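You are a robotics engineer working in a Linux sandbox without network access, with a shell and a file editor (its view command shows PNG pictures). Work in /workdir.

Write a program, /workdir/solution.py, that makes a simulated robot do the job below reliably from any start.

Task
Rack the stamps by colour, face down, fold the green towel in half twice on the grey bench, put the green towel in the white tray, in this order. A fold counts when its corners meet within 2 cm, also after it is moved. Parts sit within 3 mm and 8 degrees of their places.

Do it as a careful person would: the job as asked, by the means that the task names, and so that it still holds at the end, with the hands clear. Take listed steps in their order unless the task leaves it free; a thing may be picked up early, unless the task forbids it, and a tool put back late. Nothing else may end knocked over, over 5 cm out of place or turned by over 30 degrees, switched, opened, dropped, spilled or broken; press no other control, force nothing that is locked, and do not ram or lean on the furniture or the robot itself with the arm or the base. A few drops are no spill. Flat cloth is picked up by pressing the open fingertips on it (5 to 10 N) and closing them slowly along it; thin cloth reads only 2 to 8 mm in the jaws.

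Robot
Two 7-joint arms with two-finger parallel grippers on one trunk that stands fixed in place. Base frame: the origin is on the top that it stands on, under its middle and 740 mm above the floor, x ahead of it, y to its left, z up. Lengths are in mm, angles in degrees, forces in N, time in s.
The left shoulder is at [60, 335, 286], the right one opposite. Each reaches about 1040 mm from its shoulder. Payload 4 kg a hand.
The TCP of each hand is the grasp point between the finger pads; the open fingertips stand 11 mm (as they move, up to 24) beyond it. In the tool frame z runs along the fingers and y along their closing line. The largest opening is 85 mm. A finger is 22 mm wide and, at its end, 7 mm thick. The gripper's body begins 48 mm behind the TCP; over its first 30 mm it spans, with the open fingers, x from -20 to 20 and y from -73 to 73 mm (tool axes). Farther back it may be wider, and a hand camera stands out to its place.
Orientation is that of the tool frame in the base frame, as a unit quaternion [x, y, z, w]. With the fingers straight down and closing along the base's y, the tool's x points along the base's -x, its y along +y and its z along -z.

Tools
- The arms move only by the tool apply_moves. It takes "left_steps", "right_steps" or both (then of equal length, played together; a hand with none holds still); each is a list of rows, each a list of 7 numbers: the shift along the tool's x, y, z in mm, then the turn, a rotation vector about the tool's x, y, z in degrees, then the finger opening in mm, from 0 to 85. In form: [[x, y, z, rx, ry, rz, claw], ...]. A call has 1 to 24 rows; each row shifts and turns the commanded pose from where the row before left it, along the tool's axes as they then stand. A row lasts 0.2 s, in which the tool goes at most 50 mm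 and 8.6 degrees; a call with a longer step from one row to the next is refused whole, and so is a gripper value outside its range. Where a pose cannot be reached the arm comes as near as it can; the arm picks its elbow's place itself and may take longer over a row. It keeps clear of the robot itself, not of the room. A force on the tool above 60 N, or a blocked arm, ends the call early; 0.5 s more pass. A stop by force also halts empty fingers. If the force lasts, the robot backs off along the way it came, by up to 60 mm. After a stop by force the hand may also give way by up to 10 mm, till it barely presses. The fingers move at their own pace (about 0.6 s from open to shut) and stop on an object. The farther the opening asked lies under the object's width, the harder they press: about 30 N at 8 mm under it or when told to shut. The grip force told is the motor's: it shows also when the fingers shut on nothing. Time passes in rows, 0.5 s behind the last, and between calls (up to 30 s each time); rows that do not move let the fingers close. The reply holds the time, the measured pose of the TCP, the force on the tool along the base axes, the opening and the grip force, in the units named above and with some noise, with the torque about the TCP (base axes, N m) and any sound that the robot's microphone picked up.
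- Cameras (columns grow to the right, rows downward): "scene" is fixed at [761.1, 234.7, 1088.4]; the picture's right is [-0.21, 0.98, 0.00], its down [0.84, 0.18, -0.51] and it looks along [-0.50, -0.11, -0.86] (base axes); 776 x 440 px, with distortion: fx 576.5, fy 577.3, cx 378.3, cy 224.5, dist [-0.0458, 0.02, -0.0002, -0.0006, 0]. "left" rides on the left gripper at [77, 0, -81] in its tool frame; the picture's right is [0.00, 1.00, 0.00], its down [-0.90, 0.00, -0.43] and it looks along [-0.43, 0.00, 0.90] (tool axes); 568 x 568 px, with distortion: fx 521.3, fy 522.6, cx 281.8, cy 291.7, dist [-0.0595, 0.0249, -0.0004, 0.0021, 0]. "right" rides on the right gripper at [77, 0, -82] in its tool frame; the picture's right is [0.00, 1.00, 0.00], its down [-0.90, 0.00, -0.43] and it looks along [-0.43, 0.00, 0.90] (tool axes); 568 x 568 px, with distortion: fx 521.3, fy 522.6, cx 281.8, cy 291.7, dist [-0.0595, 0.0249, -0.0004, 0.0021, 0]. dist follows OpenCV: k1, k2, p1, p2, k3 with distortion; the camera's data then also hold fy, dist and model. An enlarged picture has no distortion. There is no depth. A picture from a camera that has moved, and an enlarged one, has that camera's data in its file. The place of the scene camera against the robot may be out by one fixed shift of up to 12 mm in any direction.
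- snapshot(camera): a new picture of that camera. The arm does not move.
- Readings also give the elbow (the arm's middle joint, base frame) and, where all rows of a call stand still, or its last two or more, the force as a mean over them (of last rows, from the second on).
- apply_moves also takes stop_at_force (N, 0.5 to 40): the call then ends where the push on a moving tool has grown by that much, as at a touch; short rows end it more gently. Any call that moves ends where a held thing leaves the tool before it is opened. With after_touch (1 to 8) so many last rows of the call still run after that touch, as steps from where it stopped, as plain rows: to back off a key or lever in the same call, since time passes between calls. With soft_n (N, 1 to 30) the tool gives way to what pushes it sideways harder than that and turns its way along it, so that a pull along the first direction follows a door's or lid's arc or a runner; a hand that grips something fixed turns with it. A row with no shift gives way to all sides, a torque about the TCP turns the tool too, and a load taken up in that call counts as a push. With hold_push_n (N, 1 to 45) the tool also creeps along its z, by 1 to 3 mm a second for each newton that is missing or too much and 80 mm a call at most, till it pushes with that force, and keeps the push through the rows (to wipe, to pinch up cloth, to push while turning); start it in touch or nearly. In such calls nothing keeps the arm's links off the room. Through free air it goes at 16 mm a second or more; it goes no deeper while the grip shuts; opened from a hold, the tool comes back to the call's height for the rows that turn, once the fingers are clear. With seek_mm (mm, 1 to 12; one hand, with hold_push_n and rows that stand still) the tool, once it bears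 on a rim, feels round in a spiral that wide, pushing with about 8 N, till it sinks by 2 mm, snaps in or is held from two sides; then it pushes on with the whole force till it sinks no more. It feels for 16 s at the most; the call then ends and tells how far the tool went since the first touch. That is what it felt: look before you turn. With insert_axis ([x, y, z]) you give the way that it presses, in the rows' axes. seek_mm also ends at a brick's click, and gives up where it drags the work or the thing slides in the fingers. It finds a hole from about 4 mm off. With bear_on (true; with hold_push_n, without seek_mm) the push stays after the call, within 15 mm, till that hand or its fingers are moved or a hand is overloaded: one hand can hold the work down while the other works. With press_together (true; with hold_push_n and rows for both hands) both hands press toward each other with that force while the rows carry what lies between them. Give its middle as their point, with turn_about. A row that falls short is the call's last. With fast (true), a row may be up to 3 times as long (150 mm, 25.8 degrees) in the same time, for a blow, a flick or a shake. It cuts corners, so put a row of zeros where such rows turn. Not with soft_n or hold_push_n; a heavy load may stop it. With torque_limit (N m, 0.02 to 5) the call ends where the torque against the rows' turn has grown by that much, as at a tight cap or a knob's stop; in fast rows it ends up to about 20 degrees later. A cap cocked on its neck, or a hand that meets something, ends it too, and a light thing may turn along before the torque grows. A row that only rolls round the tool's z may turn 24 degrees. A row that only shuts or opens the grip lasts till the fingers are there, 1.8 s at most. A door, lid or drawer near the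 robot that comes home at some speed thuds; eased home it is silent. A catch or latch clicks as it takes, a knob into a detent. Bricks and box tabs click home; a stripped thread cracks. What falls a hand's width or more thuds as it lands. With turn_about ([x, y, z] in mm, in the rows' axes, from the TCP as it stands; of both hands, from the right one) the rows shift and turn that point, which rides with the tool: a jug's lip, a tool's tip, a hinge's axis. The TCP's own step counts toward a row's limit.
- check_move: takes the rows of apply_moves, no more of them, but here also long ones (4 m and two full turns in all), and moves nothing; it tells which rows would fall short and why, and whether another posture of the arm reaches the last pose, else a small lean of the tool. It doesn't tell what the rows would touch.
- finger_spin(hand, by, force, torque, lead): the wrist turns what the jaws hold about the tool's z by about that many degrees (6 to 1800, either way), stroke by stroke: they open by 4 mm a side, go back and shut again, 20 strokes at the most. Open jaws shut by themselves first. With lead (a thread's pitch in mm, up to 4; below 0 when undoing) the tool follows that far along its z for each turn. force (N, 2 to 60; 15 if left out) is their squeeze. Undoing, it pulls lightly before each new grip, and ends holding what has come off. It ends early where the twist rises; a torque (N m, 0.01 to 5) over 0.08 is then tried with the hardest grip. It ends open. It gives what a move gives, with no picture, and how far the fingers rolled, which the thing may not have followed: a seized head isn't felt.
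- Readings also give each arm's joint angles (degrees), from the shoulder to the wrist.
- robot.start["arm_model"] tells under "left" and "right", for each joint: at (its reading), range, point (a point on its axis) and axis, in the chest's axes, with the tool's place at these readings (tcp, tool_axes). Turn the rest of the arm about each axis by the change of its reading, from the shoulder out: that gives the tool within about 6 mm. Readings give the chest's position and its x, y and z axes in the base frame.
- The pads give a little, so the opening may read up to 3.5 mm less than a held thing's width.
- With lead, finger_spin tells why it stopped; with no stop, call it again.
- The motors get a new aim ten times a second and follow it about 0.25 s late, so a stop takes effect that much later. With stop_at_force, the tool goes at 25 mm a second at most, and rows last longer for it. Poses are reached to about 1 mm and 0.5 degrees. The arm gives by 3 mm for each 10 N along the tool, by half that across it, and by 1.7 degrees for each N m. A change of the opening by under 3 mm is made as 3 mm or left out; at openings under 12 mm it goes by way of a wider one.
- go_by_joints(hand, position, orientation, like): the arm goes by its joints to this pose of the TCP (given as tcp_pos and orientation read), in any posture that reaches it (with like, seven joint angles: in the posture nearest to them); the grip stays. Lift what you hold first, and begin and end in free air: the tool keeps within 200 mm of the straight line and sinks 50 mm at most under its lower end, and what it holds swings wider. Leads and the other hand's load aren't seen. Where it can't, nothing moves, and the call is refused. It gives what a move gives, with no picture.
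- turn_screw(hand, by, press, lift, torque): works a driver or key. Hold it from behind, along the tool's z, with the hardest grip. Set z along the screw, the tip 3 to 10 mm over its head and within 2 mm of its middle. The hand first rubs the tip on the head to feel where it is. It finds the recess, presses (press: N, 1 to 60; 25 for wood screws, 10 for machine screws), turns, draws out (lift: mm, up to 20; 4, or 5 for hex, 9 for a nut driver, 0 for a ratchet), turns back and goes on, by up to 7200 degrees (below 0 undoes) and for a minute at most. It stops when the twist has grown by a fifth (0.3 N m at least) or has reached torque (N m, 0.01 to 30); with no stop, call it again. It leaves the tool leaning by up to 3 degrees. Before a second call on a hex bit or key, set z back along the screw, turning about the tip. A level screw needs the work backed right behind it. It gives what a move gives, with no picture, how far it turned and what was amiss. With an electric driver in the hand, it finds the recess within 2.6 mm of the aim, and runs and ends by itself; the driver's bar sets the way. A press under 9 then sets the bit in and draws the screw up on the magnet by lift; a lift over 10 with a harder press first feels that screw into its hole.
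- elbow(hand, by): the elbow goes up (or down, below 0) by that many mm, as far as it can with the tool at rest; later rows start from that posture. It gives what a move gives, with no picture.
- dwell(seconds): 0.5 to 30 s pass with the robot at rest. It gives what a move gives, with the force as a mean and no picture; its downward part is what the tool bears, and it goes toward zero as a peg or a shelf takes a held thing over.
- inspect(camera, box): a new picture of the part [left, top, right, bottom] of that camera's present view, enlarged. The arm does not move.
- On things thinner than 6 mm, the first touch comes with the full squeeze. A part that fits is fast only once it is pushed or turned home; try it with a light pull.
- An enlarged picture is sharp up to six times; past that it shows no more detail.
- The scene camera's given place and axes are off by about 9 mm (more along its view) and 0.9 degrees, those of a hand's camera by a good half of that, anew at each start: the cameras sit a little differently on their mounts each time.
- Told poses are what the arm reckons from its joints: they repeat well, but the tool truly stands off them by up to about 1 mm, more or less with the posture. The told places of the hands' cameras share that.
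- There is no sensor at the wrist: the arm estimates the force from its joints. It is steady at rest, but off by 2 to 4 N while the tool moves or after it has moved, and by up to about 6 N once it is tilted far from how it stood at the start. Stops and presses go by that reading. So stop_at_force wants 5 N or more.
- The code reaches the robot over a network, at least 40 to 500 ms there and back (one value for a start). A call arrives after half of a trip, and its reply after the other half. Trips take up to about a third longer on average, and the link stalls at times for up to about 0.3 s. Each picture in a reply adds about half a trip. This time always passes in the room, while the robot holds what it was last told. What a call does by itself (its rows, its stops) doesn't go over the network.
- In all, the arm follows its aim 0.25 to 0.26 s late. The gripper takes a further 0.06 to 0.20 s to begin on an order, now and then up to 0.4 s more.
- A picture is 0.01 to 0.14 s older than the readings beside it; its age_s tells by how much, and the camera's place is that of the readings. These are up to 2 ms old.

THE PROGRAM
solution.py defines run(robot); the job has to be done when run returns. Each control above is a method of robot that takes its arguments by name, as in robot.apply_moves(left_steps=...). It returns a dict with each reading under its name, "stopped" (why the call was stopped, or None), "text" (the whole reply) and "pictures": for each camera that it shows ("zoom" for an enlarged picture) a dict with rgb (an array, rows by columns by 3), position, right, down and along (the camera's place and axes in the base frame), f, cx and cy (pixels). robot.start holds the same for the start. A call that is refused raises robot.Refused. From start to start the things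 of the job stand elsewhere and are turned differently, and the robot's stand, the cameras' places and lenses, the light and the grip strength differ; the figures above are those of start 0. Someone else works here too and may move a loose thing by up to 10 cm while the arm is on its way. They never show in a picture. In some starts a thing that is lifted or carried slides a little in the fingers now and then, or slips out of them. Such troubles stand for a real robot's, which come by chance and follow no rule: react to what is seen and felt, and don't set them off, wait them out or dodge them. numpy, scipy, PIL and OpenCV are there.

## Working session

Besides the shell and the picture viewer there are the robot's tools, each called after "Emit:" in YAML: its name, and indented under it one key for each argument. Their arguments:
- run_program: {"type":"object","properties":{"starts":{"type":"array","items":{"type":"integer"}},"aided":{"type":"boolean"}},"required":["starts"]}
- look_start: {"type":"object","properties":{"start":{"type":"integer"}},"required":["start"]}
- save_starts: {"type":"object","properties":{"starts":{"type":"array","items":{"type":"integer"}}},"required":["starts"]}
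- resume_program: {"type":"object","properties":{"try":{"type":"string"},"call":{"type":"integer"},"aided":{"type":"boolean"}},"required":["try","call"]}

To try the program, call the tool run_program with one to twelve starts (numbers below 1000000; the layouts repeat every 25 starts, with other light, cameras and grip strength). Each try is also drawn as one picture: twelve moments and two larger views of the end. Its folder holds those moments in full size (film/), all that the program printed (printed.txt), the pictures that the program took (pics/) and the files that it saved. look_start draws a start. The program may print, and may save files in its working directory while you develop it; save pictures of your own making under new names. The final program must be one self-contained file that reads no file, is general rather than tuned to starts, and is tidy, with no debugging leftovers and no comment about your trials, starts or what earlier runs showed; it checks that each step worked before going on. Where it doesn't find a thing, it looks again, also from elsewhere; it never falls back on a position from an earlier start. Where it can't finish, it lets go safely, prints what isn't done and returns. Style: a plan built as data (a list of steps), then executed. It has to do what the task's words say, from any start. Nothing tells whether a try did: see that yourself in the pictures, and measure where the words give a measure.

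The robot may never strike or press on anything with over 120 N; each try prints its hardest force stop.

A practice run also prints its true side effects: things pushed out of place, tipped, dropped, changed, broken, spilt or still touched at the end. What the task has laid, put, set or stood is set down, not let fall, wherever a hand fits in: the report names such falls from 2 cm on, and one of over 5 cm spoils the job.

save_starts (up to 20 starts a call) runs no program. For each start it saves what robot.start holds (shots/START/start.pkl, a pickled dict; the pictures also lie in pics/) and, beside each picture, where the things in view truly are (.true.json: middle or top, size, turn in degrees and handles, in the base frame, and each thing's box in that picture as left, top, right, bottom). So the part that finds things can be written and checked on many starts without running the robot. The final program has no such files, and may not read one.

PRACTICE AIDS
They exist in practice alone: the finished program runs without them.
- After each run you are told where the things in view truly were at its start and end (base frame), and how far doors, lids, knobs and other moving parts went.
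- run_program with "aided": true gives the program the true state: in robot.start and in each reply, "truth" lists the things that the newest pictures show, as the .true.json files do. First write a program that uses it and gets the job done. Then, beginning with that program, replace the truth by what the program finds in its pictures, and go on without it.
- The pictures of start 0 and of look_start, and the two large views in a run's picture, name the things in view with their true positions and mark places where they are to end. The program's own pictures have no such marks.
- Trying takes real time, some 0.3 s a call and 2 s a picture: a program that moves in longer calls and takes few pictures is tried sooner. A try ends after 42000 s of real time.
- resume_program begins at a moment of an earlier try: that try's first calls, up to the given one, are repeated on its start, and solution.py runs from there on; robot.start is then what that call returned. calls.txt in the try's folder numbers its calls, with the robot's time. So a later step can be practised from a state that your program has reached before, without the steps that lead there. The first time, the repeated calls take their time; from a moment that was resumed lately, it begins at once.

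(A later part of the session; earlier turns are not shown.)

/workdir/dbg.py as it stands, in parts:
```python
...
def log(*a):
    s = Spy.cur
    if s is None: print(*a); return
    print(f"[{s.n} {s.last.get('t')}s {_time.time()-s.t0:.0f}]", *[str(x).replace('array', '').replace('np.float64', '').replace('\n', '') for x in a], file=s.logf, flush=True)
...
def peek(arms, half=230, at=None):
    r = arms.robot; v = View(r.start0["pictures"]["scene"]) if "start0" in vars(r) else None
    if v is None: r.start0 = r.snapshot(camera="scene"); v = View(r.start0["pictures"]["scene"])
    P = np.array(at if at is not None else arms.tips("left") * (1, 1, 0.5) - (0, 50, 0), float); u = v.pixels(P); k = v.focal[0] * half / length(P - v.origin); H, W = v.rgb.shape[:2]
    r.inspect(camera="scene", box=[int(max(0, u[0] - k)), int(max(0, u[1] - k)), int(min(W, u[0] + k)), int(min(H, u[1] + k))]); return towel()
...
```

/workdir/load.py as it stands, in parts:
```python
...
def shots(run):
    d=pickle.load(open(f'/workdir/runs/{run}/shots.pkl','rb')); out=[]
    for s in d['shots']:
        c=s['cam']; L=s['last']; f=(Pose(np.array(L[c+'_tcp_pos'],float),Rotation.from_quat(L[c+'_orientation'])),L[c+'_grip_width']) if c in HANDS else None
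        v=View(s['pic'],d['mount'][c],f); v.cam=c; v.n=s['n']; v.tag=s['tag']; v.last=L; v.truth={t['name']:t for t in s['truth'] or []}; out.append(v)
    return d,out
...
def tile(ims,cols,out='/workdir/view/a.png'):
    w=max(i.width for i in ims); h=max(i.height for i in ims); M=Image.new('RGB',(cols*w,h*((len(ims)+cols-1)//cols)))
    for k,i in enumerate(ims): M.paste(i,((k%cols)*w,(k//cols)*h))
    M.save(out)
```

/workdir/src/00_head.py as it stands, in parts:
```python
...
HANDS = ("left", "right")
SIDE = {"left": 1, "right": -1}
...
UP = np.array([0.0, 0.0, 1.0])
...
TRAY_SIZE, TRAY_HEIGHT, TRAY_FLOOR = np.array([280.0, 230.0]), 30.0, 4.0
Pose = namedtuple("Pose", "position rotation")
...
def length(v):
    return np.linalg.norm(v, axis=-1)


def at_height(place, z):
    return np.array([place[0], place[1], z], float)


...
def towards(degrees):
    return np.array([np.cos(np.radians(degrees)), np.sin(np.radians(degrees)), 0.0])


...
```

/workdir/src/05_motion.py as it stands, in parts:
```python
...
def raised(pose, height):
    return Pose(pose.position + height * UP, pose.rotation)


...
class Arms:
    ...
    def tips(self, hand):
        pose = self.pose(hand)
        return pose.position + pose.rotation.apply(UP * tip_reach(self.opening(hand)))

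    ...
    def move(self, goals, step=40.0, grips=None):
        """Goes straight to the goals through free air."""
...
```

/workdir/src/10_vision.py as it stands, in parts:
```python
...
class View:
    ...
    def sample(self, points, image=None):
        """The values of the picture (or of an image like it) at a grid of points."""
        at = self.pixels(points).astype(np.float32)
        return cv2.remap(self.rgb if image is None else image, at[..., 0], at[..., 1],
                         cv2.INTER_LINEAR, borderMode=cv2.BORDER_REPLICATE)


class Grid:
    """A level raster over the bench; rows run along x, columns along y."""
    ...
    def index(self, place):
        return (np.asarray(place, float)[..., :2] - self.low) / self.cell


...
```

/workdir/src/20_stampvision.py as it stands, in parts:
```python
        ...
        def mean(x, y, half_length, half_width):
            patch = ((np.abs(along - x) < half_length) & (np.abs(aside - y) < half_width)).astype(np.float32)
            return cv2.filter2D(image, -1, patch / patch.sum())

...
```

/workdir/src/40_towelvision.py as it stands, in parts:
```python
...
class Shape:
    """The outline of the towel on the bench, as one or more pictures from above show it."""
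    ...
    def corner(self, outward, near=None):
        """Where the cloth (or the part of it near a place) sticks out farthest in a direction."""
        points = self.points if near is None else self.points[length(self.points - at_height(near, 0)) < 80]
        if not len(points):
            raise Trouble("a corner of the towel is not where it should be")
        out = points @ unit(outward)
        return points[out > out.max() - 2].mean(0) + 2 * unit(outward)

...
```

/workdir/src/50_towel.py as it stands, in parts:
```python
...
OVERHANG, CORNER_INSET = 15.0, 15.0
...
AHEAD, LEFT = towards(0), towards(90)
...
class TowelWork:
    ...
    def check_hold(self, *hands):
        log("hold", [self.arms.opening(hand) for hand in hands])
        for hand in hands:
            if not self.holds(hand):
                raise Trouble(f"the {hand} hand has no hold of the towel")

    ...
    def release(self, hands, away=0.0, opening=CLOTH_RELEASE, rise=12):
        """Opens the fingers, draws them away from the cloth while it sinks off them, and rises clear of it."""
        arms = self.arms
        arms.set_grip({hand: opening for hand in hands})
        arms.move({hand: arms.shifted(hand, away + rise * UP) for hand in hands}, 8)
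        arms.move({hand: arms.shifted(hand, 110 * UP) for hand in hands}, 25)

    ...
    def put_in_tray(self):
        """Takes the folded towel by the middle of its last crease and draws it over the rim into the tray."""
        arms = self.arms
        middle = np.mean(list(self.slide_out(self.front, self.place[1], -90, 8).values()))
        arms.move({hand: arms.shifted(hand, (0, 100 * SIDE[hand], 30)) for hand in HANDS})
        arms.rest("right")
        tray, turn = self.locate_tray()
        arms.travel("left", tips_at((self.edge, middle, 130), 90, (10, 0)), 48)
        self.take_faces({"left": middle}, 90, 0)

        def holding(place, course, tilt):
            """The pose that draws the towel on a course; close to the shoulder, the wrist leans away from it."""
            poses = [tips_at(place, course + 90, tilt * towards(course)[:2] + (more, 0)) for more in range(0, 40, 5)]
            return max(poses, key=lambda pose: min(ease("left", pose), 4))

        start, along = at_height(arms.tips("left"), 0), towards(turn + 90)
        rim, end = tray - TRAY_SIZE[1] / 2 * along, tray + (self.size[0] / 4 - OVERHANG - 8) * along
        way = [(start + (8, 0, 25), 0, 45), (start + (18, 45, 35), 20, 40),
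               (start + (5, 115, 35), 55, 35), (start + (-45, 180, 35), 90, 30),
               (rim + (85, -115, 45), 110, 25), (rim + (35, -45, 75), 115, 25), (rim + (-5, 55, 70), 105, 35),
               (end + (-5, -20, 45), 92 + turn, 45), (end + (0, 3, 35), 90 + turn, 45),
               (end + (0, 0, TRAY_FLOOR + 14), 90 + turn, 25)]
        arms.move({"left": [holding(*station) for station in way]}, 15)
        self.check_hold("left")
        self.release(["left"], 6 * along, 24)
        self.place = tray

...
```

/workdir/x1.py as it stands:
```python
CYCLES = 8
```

View /workdir/view/a.png

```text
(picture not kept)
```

```bash
cd /workdir && cat > t_dump.py <<'E'
# keeps the pictures of steps 9..13 of the given runs in small files
exec(open('/workdir/load.py').read())
import os
os.makedirs('/workdir/cache',exist_ok=True)
for f in sorted(sum((glob.glob(f'/workdir/runs/{p}*/log.txt') for p in sys.argv[1:]),[])):
    run=f.split('/')[3]
    if '] ends' not in open(f).read() or os.path.exists(f'cache/{run}.pkl'): continue
    d=pickle.load(open(f'/workdir/runs/{run}/shots.pkl','rb'))
    d['shots']=[s for s in d['shots'] if s['tag']!='' and s['tag']>=9 and s['cam']!='scene']; d.pop('marks')
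    pickle.dump(d,open(f'cache/{run}.pkl','wb'))
E
python3 t_dump.py 039 040 045; du -sh cache; sed -i "s#d=pickle.load(open(f'/workdir/runs/{run}/shots.pkl','rb')); out#d=pickle.load(open(run if run.endswith('.pkl') else f'/workdir/runs/{run}/shots.pkl','rb')); out#" load.py
cat >> load.py <<'E'
import re
def events(run):
    step=None; out=[]
    for l in open(f'/workdir/runs/{run}/log.txt'):
        m=re.search(r'STEP (\d+)',l)
        if m: step=int(m.group(1))
        m=re.match(r'\[(\d+) [^]]*\] (slid|ends|fold|in tray|hem) .*?T(\[\[.*\]\])',l)
        if m: out.append(dict(n=int(m.group(1)),step=step,kind=m.group(2),T=np.array(json.loads(m.group(3)),float),c=dict(zip(HANDS,[np.array(re.findall(r'-?[\d.]+',x),float) for x in re.findall(r'\(\[([^\]]*)\]\)',l)[:2]]))))
    return out
E
cat > t_err.py <<'E'
exec(open('/workdir/load.py').read())
R={10:[],11:[]}
for f in sorted(glob.glob('cache/*.pkl')):
    run=f[6:-4]; d,vs=shots(f); ev=events(run)
    for k,e in enumerate(ev):
        if e['kind']=='ends' and k+1<len(ev) and ev[k+1]['kind']=='fold':
            s=[x for x in ev[:k] if x['kind']=='slid'][-1]; F=ev[k+1]['T']
            for h in HANDS:
                v=[v for v in vs if v.n<=e['n'] and v.cam==h][-1]; T=np.array(v.truth[[n for n in v.truth if 'towel' in n][0]]['own_corners'])
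                p=Pose(np.array(v.last[h+'_tcp_pos']),Rotation.from_quat(v.last[h+'_orientation'])); tip=p.position+p.rotation.apply(UP*24)
                w=[v for v in vs if v.n<=s['n'] and v.cam==h][-1]; P=Shape([w],d['grey'][h]).points; c=s['c'][h]
                ov=P[np.abs(P[:,1]-c[1])<45][:,0].max()-450
                if e['step']==10:
                    i=length(T-tip).argmin(); j=length(T-e['c'][h]).argmin()
                    r=np.r_[SIDE[h],c[0]-450,ov,T[i]-tip,e['c'][h][:2]-T[j][:2],F[j][:2]-T[j][:2],F[i]-e['c'][h]]
                    R[10].append((run,r))
                elif h=='left':
                    hi=np.argsort(-T[:,2]); a,b=sorted(hi[:2],key=lambda i:F[i][2]); lo=hi[2:]
                    r=np.r_[c[0]-450,ov,T[a]-tip,T[b]-tip,e['c'][h][:2]-T[lo].mean(0)[:2],F[a]-e['c'][h],F[b]-e['c'][h]]
                    R[11].append((run,r))
pickle.dump(R,open('view/err.pkl','wb'))
print('side ov ovmax | corner-tip | end err | moved | landed-end')
for side in (1,-1):
  A=[(run,r) for run,r in R[10] if r[0]==side]
  for run,r in A: print(run[:3],run[-3:],' | '.join(' '.join(f'{v:3.0f}' for v in r[a:b]) for a,b in ((0,3),(3,6),(6,8),(8,10),(10,13))))
print('ov ovmax | L3-tip | L4-tip | end err | L3-end | L4-end')
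for run,r in R[11]: print(run[:3],run[-3:],' | '.join(' '.join(f'{v:3.0f}' for v in r[a:b]) for a,b in ((0,2),(2,5),(5,8),(8,10),(10,13),(13,16))))
E
python3 t_err.py
```

```text
464M	cache
side ov ovmax | corner-tip | end err | moved | landed-end
039 100   1  12  12 |  16  -0  18 |   4   7 |   4   5 |   1   1   9
039 105   1  11  11 |  18  -1  18 |   1  -1 |   0  -2 |   4  -0   2
039 106   1  12  13 |  13   0  15 |   2   3 |   0   1 |  -0  -5   6
039 108   1  10  11 |  14   0  17 |  -1  -0 |   1  -2 |   2   1   3
039 110   1  10  10 |  17   0  17 |  -3  -2 |   2  -1 |  11  -7   2
039 114   1   9   9 |  17  -0  17 |   0   1 |   0   0 |   4  -0   3
039 121   1   9   9 |  13  -0  14 |   2   3 |   1  -3 |   1  -3   3
040 124   1  17  19 |   9   1  21 |  -1  -1 |   1   2 |  -5   3   3
040 125   1  10  10 |  17   0  17 |  -2   0 |   0   1 |   5  -5   6
040 127   1  10  13 |  19  -1  21 |  -3  -0 |   1   3 |  -0  11   3
040 128   1   9  13 |  14  -1  18 |  -1   1 |   0   4 |  -1   8   2
040 129   1  10   9 |  14  -1  18 |  -1  -1 |   1  -1 |  -1  -0   3
040 132   1  13  13 |  17   0  17 |   2   1 |   0   0 |   5  -3   5
040 137   1  12  12 |  15  -0  19 |  -2  -2 |   0   4 |   3   6   7
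040 140   1  11  13 |  17   1  18 |  -0  -1 |   0   0 |   3  -3   6
040 144   1  11  11 |  14   0  22 |  -0   1 |   0   5 |  -2   9   2
040 147   1  11  11 |  14  -0  21 |  -2   1 |   0   1 |  -2   8   7
045 149   1  13  14 |  15  -0  17 |  10   9 |   2   5 |   1  23   7
045 150   1  11  11 |  17  -0  21 |   0   3 |   2   5 |   4   7   2
045 151   1  13  13 |  16   0  15 |   0   0 |   0   1 |   2  -6   3
045 157   1  14  15 |  13  -0  14 |   1   0 |   0  -8 |  -2   1   1
045 159   1  10  13 |  18   1  15 |  -3  -2 |   1  -1 |   3   2   6
045 161   1  12  12 |  15  -0  21 |   0  -1 |   6   8 |  -4 -35  24
045 163   1  17  17 |  12   0  17 |   2   3 |   0   1 |  -0  -3   2
045 166   1  12  12 |  14  -1  18 |  -0  -2 |   3  -4 |   0  -2   3
045 167   1  10  12 |  18  -0  25 |   0  -1 |   0   3 |  -1  12   3
045 168   1  11  11 |  17   1  17 |   4   4 |   1   2 |  -2   0   6
045 170   1  10  10 |  13   0  15 |  10  13 |   4  13 |  -5  -2   6
045 173   1  13  13 |  15  -0  18 |   7  12 |   1   4 |   5   2  22
039 100  -1  13  13 | -12   0  17 |  -4   6 |   1   4 |   1  -9   5
039 105  -1  12  13 | -12  -0  19 |  -1  -2 |   0  -1 |   3   1  13
039 106  -1  14  15 | -17  -0  15 |   2   2 |   0   0 |  -2  -7   3
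039 108  -1  13  13 | -14  -0  18 |  -1   3 |   0   1 |  -4  -3   4
039 110  -1  12  12 | -12   0  15 |  -8   5 |  -9  22 |   3  19   9
039 114  -1  10   9 | -15  -0  17 |   2   0 |   0   1 |  -5  -2   1
039 121  -1  13  13 | -12   0  20 |  -2   1 |   0   5 |   0   2   6
040 124  -1  12  14 | -16   0  17 |  -1   2 |   1   2 |  -5  -6   6
040 125  -1  10  16 | -15   0  14 |  -1  -1 |   0   0 |  -0  -5   3
040 127  -1  11  12 | -19   0  12 |  -2  -0 |   0   0 |  -2  -7   6
040 128  -1  13  19 | -18   0  16 |  -1  -1 |   0  16 |  -1  20   2
040 129  -1  12  12 | -15  -1  15 |  -3   5 |   1   1 |  -2  -9   6
040 132  -1  13  13 | -13  -0  16 |  -1  -1 |   0   0 |   1  -3   9
040 137  -1  11  11 | -16   0  12 |  -1   0 |   0   0 |  -1  -3   2
040 140  -1  11  11 | -14  -1  14 |  -3   3 |   0   0 |   1  -4   5
040 144  -1  12  12 | -13   0  18 |  -5   4 |  -1   1 |  -2  -7   4
040 147  -1  11  12 | -13   0  21 |  -1   0 |   2   4 |   1   7   8
045 149  -1  14  14 | -12  -0  18 |  -1  -1 |   1   2 |  -5  -8   7
045 150  -1  13  15 | -14   0  21 |  -1   2 |   3  17 |   3  22   6
045 151  -1  14  14 | -12   1  14 |  -3   1 |   0   0 |  -1  -6   6
045 157  -1   9  11 | -14   0  24 |  -1   4 |   0   9 |   1  11  11
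045 159  -1  10  10 | -12   1  11 |  -4  -1 |   1   3 |   1  -3   4
045 161  -1   8  15 | -13  -0   4 |  -6  15 |   2  31 |   4   1  12
045 163  -1  13  14 | -14   0  15 |  -3   1 |   1   1 |  -3  -7   1
045 166  -1   8  16 | -12  -0  25 |   0  -1 |   2   5 |   3   9  14
045 167  -1   6  17 |  -7  -1   0 |  -1   4 |   0   2 |  13 -18  21
045 168  -1  13  17 | -12  -0  22 |  -6   7 |  -3   9 |   6  10  10
045 170  -1  12  14 | -16   1  17 |  -0  -0 |   1   0 |   1  -4  10
045 173  -1  13  16 |  -9  -0  24 |  -2  -0 |   1   5 |  -0   7   7
ov ovmax | L3-tip | L4-tip | end err | L3-end | L4-end
039 100  13  13 |  -1  13  15 |  -2  16  18 |   2   2 |  -6  -2  11 | -14  -0  13
039 105  12  12 |   0  16  11 |  -1  16  15 |  -1  -0 |  -1   1  10 | -10  -1  12
039 106  13  14 |  -2   9  20 |  -2  11  18 |  -0   3 | -15  -7   6 |  -7  -3  10
039 108  13  13 |  -2  14  17 |  -1  12  17 |   2  -1 |  -5   1   6 |   3  -1  11
039 110  13  19 |  -3   4  25 |  -1  13  20 |  -5  -3 | -14  -3   2 |  -0   5  14
039 114   9   9 |  -1  13  16 |   0  13  13 |  -1   3 |  -5  -4   3 |   4  -1  13
039 121  11  11 |  -1  14  17 |  -0  11  16 |  -3   0 | -23  -4   8 | -20  -6   9
040 124  16  15 |  -2  10  17 |  -2   8  23 |  -1  -1 |  -7  -5  13 |  -7  -4  15
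040 125  11  16 |  -2   4  22 |  -1  11  21 |  -1   2 | -16  -6   5 | -10  -2  14
040 127  13  13 |  -3  12  19 |  -2   5  22 |   1   3 | -12  -5   6 | -10 -10   9
040 128  11  13 |  -1   9  19 |  -2  13  18 |  -2   1 |  -6  -8   9 | -14  -6   9
040 129  10  10 |  -1  11  17 |  -1  10  20 |  -2   0 |   0  -1   6 |   2  -0  12
040 132  17  17 |  -3  13  23 |  -1  19  14 |  -1  -0 | -14  -4   4 |  -2   1   7
040 137  13  14 |  -2  11  22 |  -1  12  21 |  -3   0 | -11  -3   6 |  -5  -5  15
040 140  15  18 |  -2  12  20 |  -1  15  17 |  -1  -2 | -20   8   6 |  -4   9  13
040 144  14  15 |  -3  11  22 |  -2   7  23 |  -1  -0 | -20  -5   3 | -18  -8   7
040 147  12  13 |  -2  14  19 |  -1   7  21 |  -5  -1 | -12  -4   3 |  -6 -10  17
045 149  13  15 |  -3  10  21 |   0  -7   6 |   4   4 |  -9  -3  12 |  10 -26  23
045 150  12  12 |  -2  12  19 |  -1   6  17 |  -3   4 | -11  -0   8 |   3  -0   8
045 151  17  17 |  -4   1  24 |  -3   8  25 |   0  -1 | -17  -3   4 | -17   3   5
045 157  13  14 |  -1   5  16 |  -2  14  16 |  -3   0 |   1  -7  11 |  -7  -3  12
045 159  14  15 |  -2  13  21 |  -1  10  21 |   1   2 |  -5   0   8 |  -0  -2  12
045 163  15  16 |  -2  14  15 |  -3  12  18 |   3   3 |   2   2   9 |  -8  -2  15
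045 166  13  14 |  -2  12  17 |  -1  11  20 |  -3  -2 | -21  11   9 | -19  10  10
045 167  12  12 |  -1  15  17 |  -0   6  17 |  -5   9 |   0   8  11 |   6  -2  23
045 168  16  17 |  -2  14  22 |  -1  13  18 |   1   3 | -10   5   2 |   1   7  10
045 170  11  11 |  -2  12  15 |  -1  15  14 |  -1   1 |   0   3   6 |   5   7   9
045 173  12  14 |  -2  17  18 |  -1   3   2 |  -2  -0 |   2   6   5 |  22 -10   6
```

```bash
cd /workdir && cat > t_sq.py <<'E'
exec(open('/workdir/load.py').read())
ims=[]
def blunt(sh,corner,a,b):
    off=sh.outline-corner; uv=np.c_[off@a,off@b]; lines=[]
    for k in (0,1):
        m=(uv[:,k]<-20)&(uv[:,k]>-70)&(np.abs(uv[:,1-k])<20)
        if m.sum()<10: return np.nan,corner
        lines.append(np.polyfit(uv[m,k],uv[m,1-k],1))
    (s0,c0),(s1,c1)=lines; u=(s1*c0+c1)/(1-s0*s1); v=s0*u+c0; p=corner+u*a+v*b
    return length(sh.points-p).min(),p
for f in sorted(glob.glob('cache/*.pkl')):
    run=f[6:-4]; d,vs=shots(f); ev=events(run)
    for k,e in enumerate(ev):
        if e['kind']=='ends' and e['step']==10 and k+1<len(ev) and ev[k+1]['kind']=='fold':
            for h in HANDS:
                v=[v for v in vs if v.n<=e['n'] and v.cam==h][-1]; T=e['T']; c=e['c'][h]; j=length(T-c).argmin()
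                sh=Shape([v],d['grey'][h]); g,p=blunt(sh,c,LEFT,SIDE[h]*AHEAD)
                G=Grid(c-45,c+45,2,0.6); im=Image.fromarray((v.sample(G.points)*1.3).clip(0,255).astype('uint8')); D=ImageDraw.Draw(im)
                for q,col in ((p,(255,255,0)),(T[j],(255,0,0))): i=G.index(q); D.ellipse([i[1]-1.5,i[0]-1.5,i[1]+1.5,i[0]+1.5],fill=col)
                D.text((2,2),f'{run[-3:]}{h[0]} g{g:.1f} t{length(p-T[j]+UP):.0f}',fill=(255,0,0)); ims.append((g,im))
tile([im for g,im in sorted(ims,key=lambda x:x[0])],10)
E
python3 t_sq.py
```

```text
(no output)
```

View /workdir/view/a.png

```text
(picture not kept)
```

```bash
cd /workdir && cat > t_top.py <<'E'
exec(open('/workdir/load.py').read())
ims=[]; keep=[]
for f in sorted(glob.glob('cache/*.pkl')):
    run=f[6:-4]; d,vs=shots(f); ev=events(run)
    for k,e in enumerate(ev):
        if e['kind'] in('fold','in tray'):
            v=[v for v in vs if v.n<=e['n'] and v.cam in HANDS][-1]; T=e['T']
            V=[w for w in vs if e['n']-8<=w.n<=e['n'] and w.cam==v.cam]
            sh=Shape(V if e['step']<12 else [v],d['grey'][v.cam],2 if e['step']<12 else 8)
            o=np.argsort(T[:,0]); groups=[o[:2],o[2:]] if e['step']==10 else [o]
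            for g in groups:
                P=T[g]; sp=np.linalg.norm(P[:,None]-P,axis=2).max(); out=np.sign((P.mean(0)-sh.points.mean(0))*(1,1,0)); c=sh.corner(out)
                i=sh.grid.index(c).round().astype(int); sl=np.s_[i[0]-60:i[0]+60,i[1]-60:i[1]+60]; fl=np.s_[::int(out[0]),::int(out[1])]
                keep.append((run,e['step'],sp,sh.shade[sl][fl],sh.mask[sl][fl],(P-c)*(out+UP)))
pickle.dump(keep,open('view/top.pkl','wb'))
E
python3 t_top.py
cat > t_top2.py <<'E'
exec(open('/workdir/load.py').read())
keep=pickle.load(open('view/top.pkl','rb')); ims=[]
for run,step,sp,shade,mask,P in keep:
    depth=ndimage.distance_transform_edt(np.pad(mask,((30,0),(30,0)),mode='edge'))[30:,30:]
    g=ndimage.gaussian_gradient_magnitude(shade,1.2); ii,jj=np.indices(mask.shape); r=np.hypot(ii-60,jj-60)
    m=(depth>9)&(r<45); s=np.sort(g[m])[-15]*100
    a=(np.exp(shade-np.median(shade[mask]))*128).clip(0,255).astype('uint8')[10:70,10:70]
    im=Image.fromarray(a).resize((120,120),Image.BICUBIC).convert('RGB'); D=ImageDraw.Draw(im)
    for p in P: x,y=2*(50+p[1]),2*(50+p[0]); D.ellipse([x-1.5,y-1.5,x+1.5,y+1.5],fill=(255,0,0))
    D.text((2,2),f'{run[-3:]}/{step} d{sp:.0f} s{s:.1f}',fill=(255,255,0) if sp<20 else (255,0,0)); ims.append((s,im))
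tile([im for g,im in sorted(ims,key=lambda x:x[0])],12)
E
python3 t_top2.py
```

```text
(no output)
```

View /workdir/view/a.png

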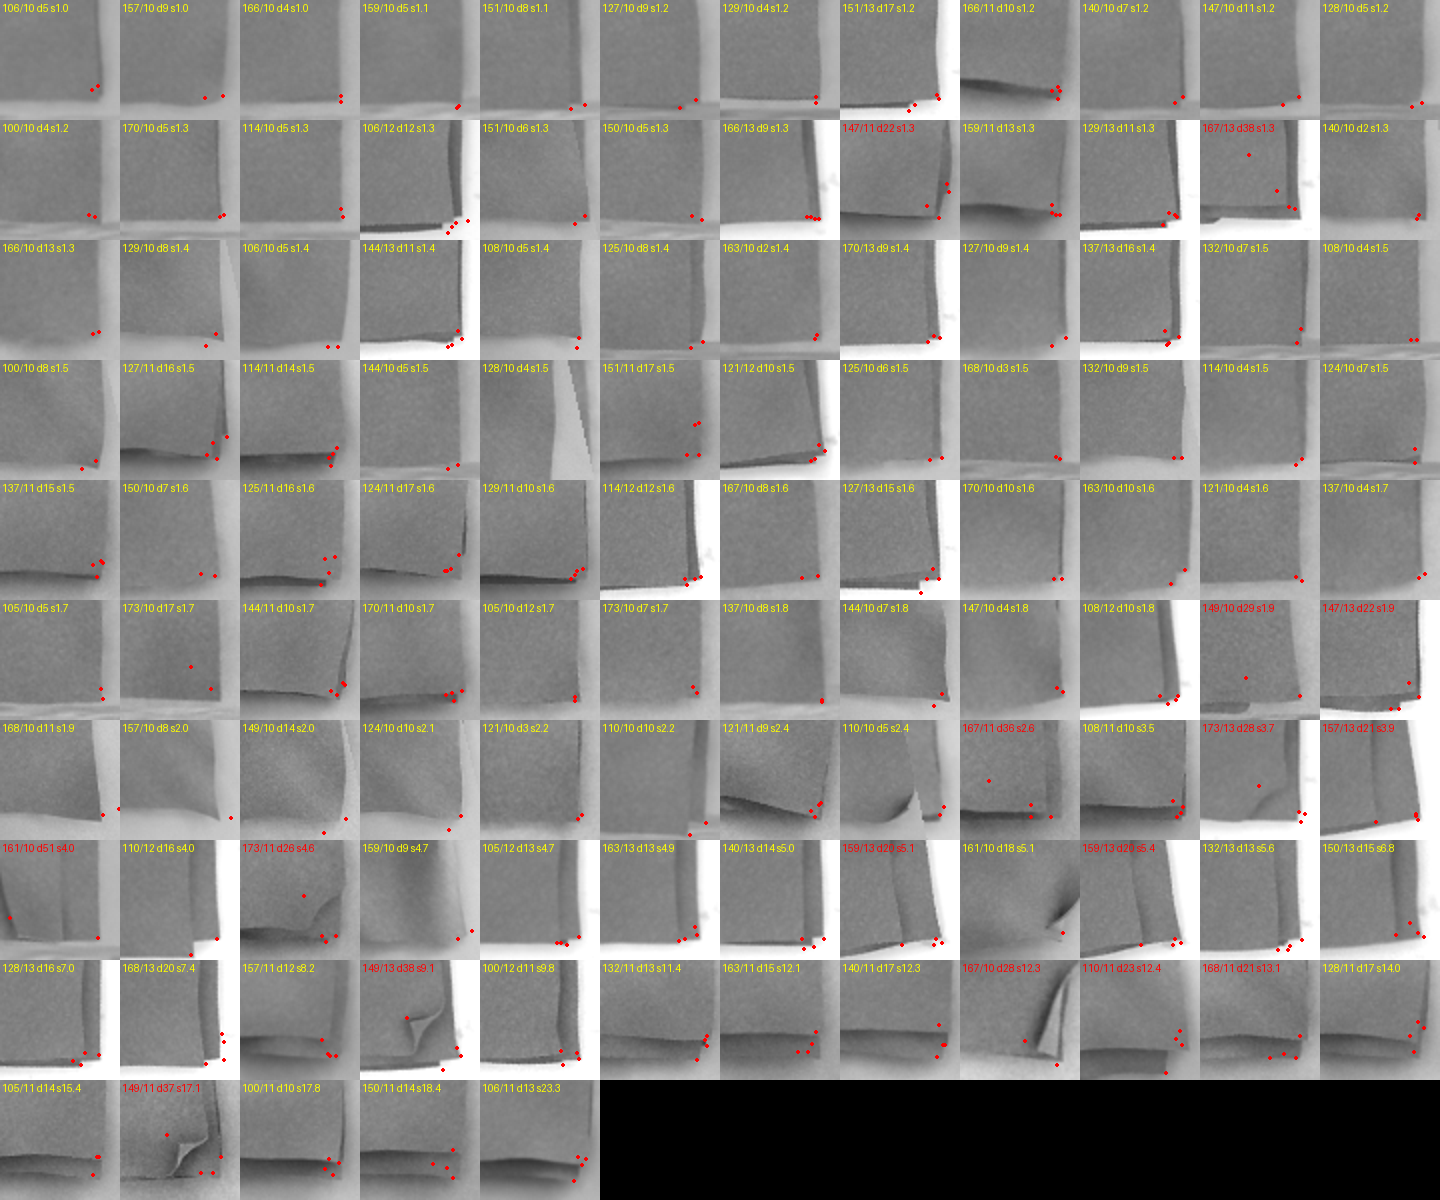

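```bash
cd /workdir && cat > t_tr.py <<'E'
exec(open('/workdir/load.py').read())
ims=[]
for r in ('045_start157','045_start159','045_start166'):
    d,vs=shots(f'cache/{r}.pkl'); ev=events(r)
    n11=[e for e in ev if e['kind']=='fold' and e['step']==11][-1]['n']; ns=[e for e in ev if e['kind']=='slid' and e['step']==12][-1]
    print(r,ns['T'].tolist())
    for v in [[v for v in vs if v.n<=n11][-1]]+[v for v in vs if ns['n']-3<=v.n<=ns['n']]+[vs[-1]]:
        im=Image.fromarray(v.rgb.astype('uint8')); im.thumbnail((380,380)); ims.append(im)
tile(ims,4)
E
python3 t_tr.py
```

```text
045_start157 [[317.0, 152.0, 11.0], [318.0, 155.0, 6.0], [318.0, 151.0, 3.0], [326.0, 147.0, 9.0]]
045_start159 [[317.0, 134.0, 1.0], [323.0, 130.0, 11.0], [317.0, 132.0, 8.0], [318.0, 130.0, 3.0]]
045_start166 [[317.0, 150.0, 9.0], [313.0, 149.0, 8.0], [316.0, 147.0, 1.0], [320.0, 149.0, 10.0]]
```

View /workdir/view/a.png

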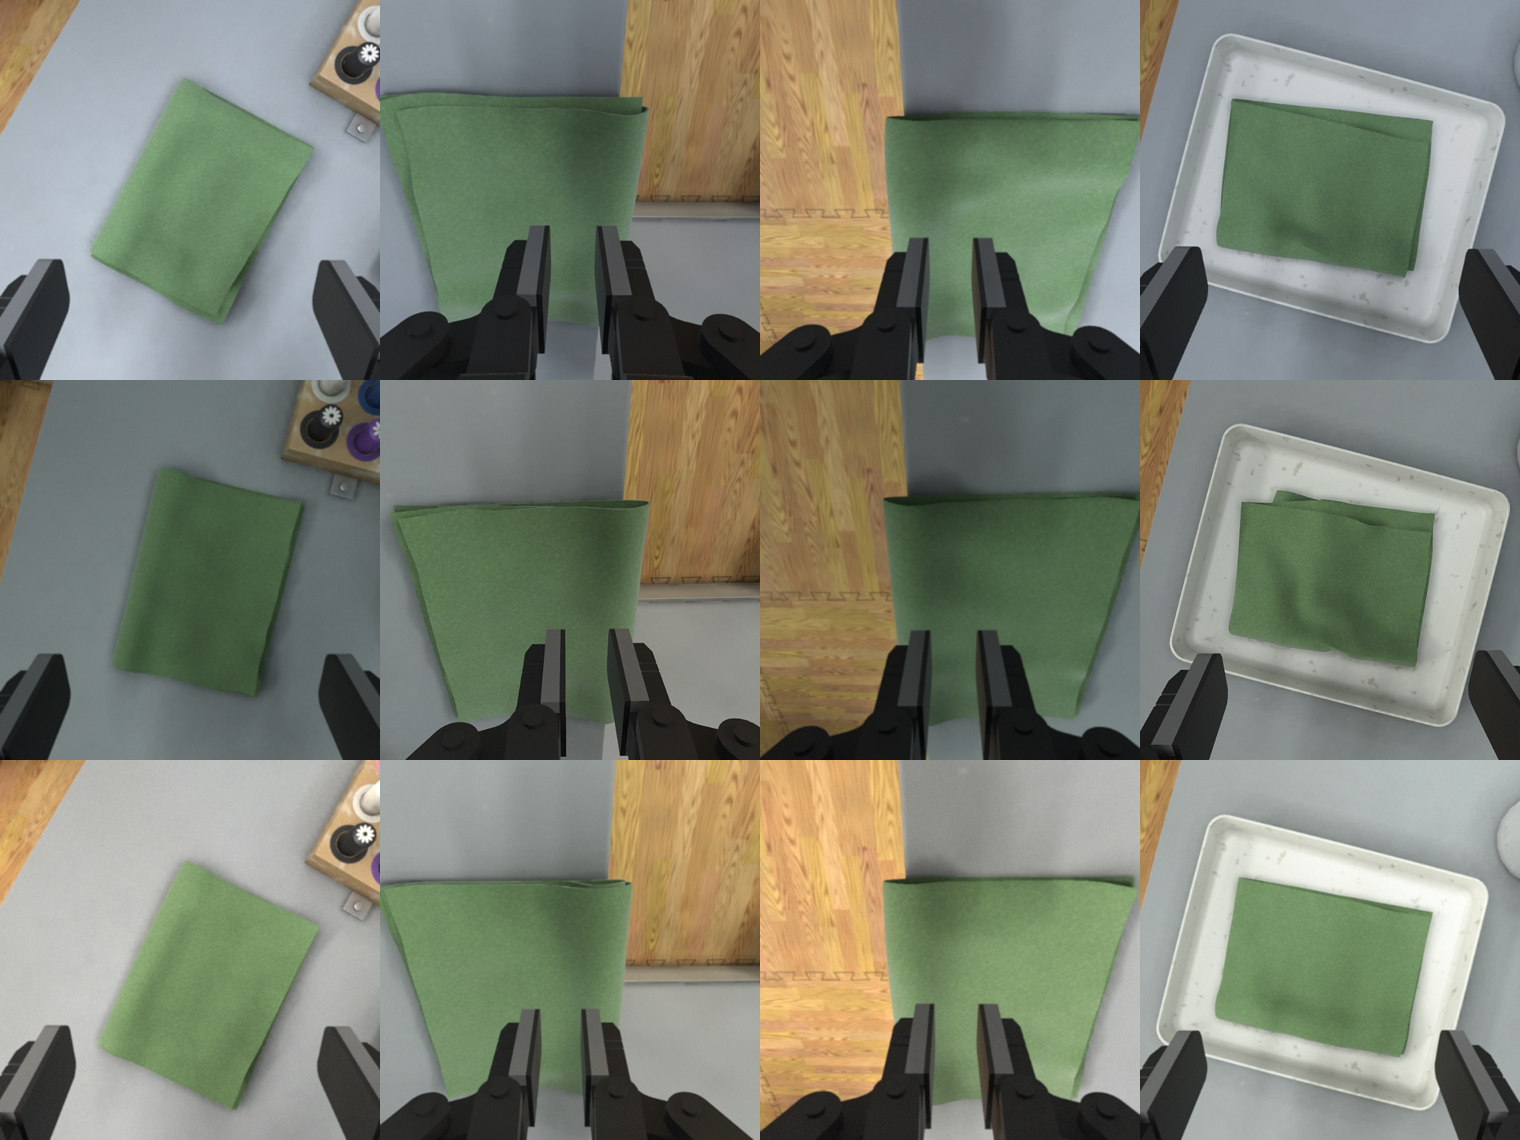

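```bash
cd /workdir && cat resume.py ed.py && cp -r src src_good4
cat > /tmp/e.py <<'E'
exec(open('/workdir/ed.py').read())
s=open('/workdir/src/50_towel.py').read()
a=s.index('        start, along = at_height(arms.tips("left"), 0), towards(turn + 90)'); b=s.index('        self.check_hold("left")\n        self.release(["left"], 6 * along, 24)')
s=s[:a]+'''        def arc(foot, course):
            """From hanging over a place to lying on from it, always drawn a little."""
            return [holding(foot + hanging * (np.sin(np.radians(angle)) * towards(course) + np.cos(np.radians(angle)) * UP)
                            + angle / 6 * towards(course), course, min(angle, 45)) for angle in (0, 25, 50, 78)]

        hanging, along = self.size[0] / 2 - OVERHANG, towards(turn + 90)
        up = arc(at_height(arms.tips("left"), 0) - (hanging + 10) * AHEAD, 0)[::-1]
        down = arc(at_height(tray, TRAY_FLOOR) - (self.size[0] / 4 + 18) * along, turn + 90)
        for part in (up + [raised(up[-1], 50)], [holding((360, 250, hanging + 50), 60, 0), raised(down[0], 46)], down[:2], down[2:]):
            arms.move({"left": part}, 15)
            log("way", peek(arms))
        arms.move({"left": holding(at_height(arms.tips("left"), TRAY_FLOOR + 14), turn + 90, 25)}, 15)
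'''+s[b:]
open('/workdir/src/50_towel.py','w').write(s)
E
python3 /tmp/e.py; X="x1.py" python3 resume.py 045_start159 12
```

```text
# resume.py RUN STEP [k]: builds solution.py to go on from the k-th (default first) beginning of STEP in RUN
import sys,pickle,subprocess
d=pickle.load(open(f'/workdir/runs/{sys.argv[1]}/shots.pkl','rb')); m=[x for x in d['marks'] if x[1]==int(sys.argv[2])][int(sys.argv[3]) if len(sys.argv)>3 else 0]
open('/workdir/_state.py','w').write(f'RESUME = {m!r}\n'); import os; subprocess.run(['/workdir/mk.sh','_state.py '+os.environ.get('X','')+' exp.py']); print('call',m[0])
def sub(p, old, new):
    p = '/workdir/src/' + p if '/' not in p else p; s = open(p).read(); assert s.count(old) == 1, (s.count(old), old[:60]); open(p, 'w').write(s.replace(old, new))
def between(p, a, b, new):
    p = '/workdir/src/' + p if '/' not in p else p; s = open(p).read(); assert s.count(a) == 1, (s.count(a), a); i = s.index(a); j = s.index(b, i + len(a)) if b else len(s); open(p, 'w').write(s[:i] + new + s[j:])
M, V, SV, S, TV, T, P = '05_motion.py', '10_vision.py', '20_stampvision.py', '30_stamps.py', '40_towelvision.py', '50_towel.py', '90_plan.py'
call 479
```

Emit:
resume_program:
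  try: "045_start159"
  call: 479
  aided: true

```text
start 159: the program ran to its end; ended at 849 s after 65 calls; force stops 0; side effects: none; picture: runs/046_start159/film.png
truly, at the start (base frame, mm): red clay stamp middle [332.0, 25.0, 25.0], turned 160.0 degrees; orange clay stamp middle [249.0, -235.0, 25.0], turned -136.0 degrees; yellow clay stamp middle [356.0, -112.0, 25.0], turned -110.0 degrees; green clay stamp middle [219.0, -13.0, 25.0], turned 124.0 degrees; blue clay stamp middle [248.0, -94.0, 25.0], turned 84.0 degrees; purple clay stamp middle [294.0, -176.0, 25.0], turned -26.0 degrees; pink clay stamp middle [411.0, -188.0, 25.0], turned 112.0 degrees; white clay stamp middle [240.0, -182.0, 25.0], turned 115.0 degrees; black clay stamp middle [361.0, 83.0, 25.0], turned 168.0 degrees; green towel middle [166.0, 168.0, 19.0], its own corners [[277.0, 230.0, 1.0], [161.0, 210.0, 2.0], [15.0, 207.0, 1.0], [135.0, 27.0, 1.0]], 35% lying open; grey bench top [100.0, 150.0, 0.0], turned 90.0 degrees; towel tray top [250.0, 510.0, 4.0], turned 90.0 degrees; white tray middle [250.0, 510.0, 15.0], turned 90.0 degrees
truly, at the end (base frame, mm): red clay stamp middle [96.0, -214.0, 33.0], turned 101.0 degrees; orange clay stamp middle [96.0, -170.0, 33.0], turned -136.0 degrees; yellow clay stamp middle [96.0, -126.0, 33.0], turned -110.0 degrees; green clay stamp middle [141.0, -214.0, 33.0], turned -131.0 degrees; blue clay stamp middle [140.0, -169.0, 33.0], turned 99.0 degrees; purple clay stamp middle [140.0, -126.0, 33.0], turned -42.0 degrees; pink clay stamp middle [184.0, -214.0, 33.0], turned 111.0 degrees; white clay stamp middle [184.0, -170.0, 33.0], turned 115.0 degrees; black clay stamp middle [184.0, -126.0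, 33.0], turned -102.0 degrees; green towel middle [268.0, 455.0, 22.0], its own corners [[191.0, 445.0, 5.0], [172.0, 449.0, 9.0], [290.0, 331.0, 1.0], [260.0, 348.0, 1.0]], 28% lying open; grey bench top [100.0, 150.0, 0.0], turned 90.0 degrees; towel tray top [250.0, 510.0, 4.0], turned 90.0 degrees; white tray middle [250.0, 510.0, 15.0], turned 90.0 degrees
check the towel in the tray: the towel does not lie inside the tray
check the towel in the tray: the towel does not lie inside the tray
```

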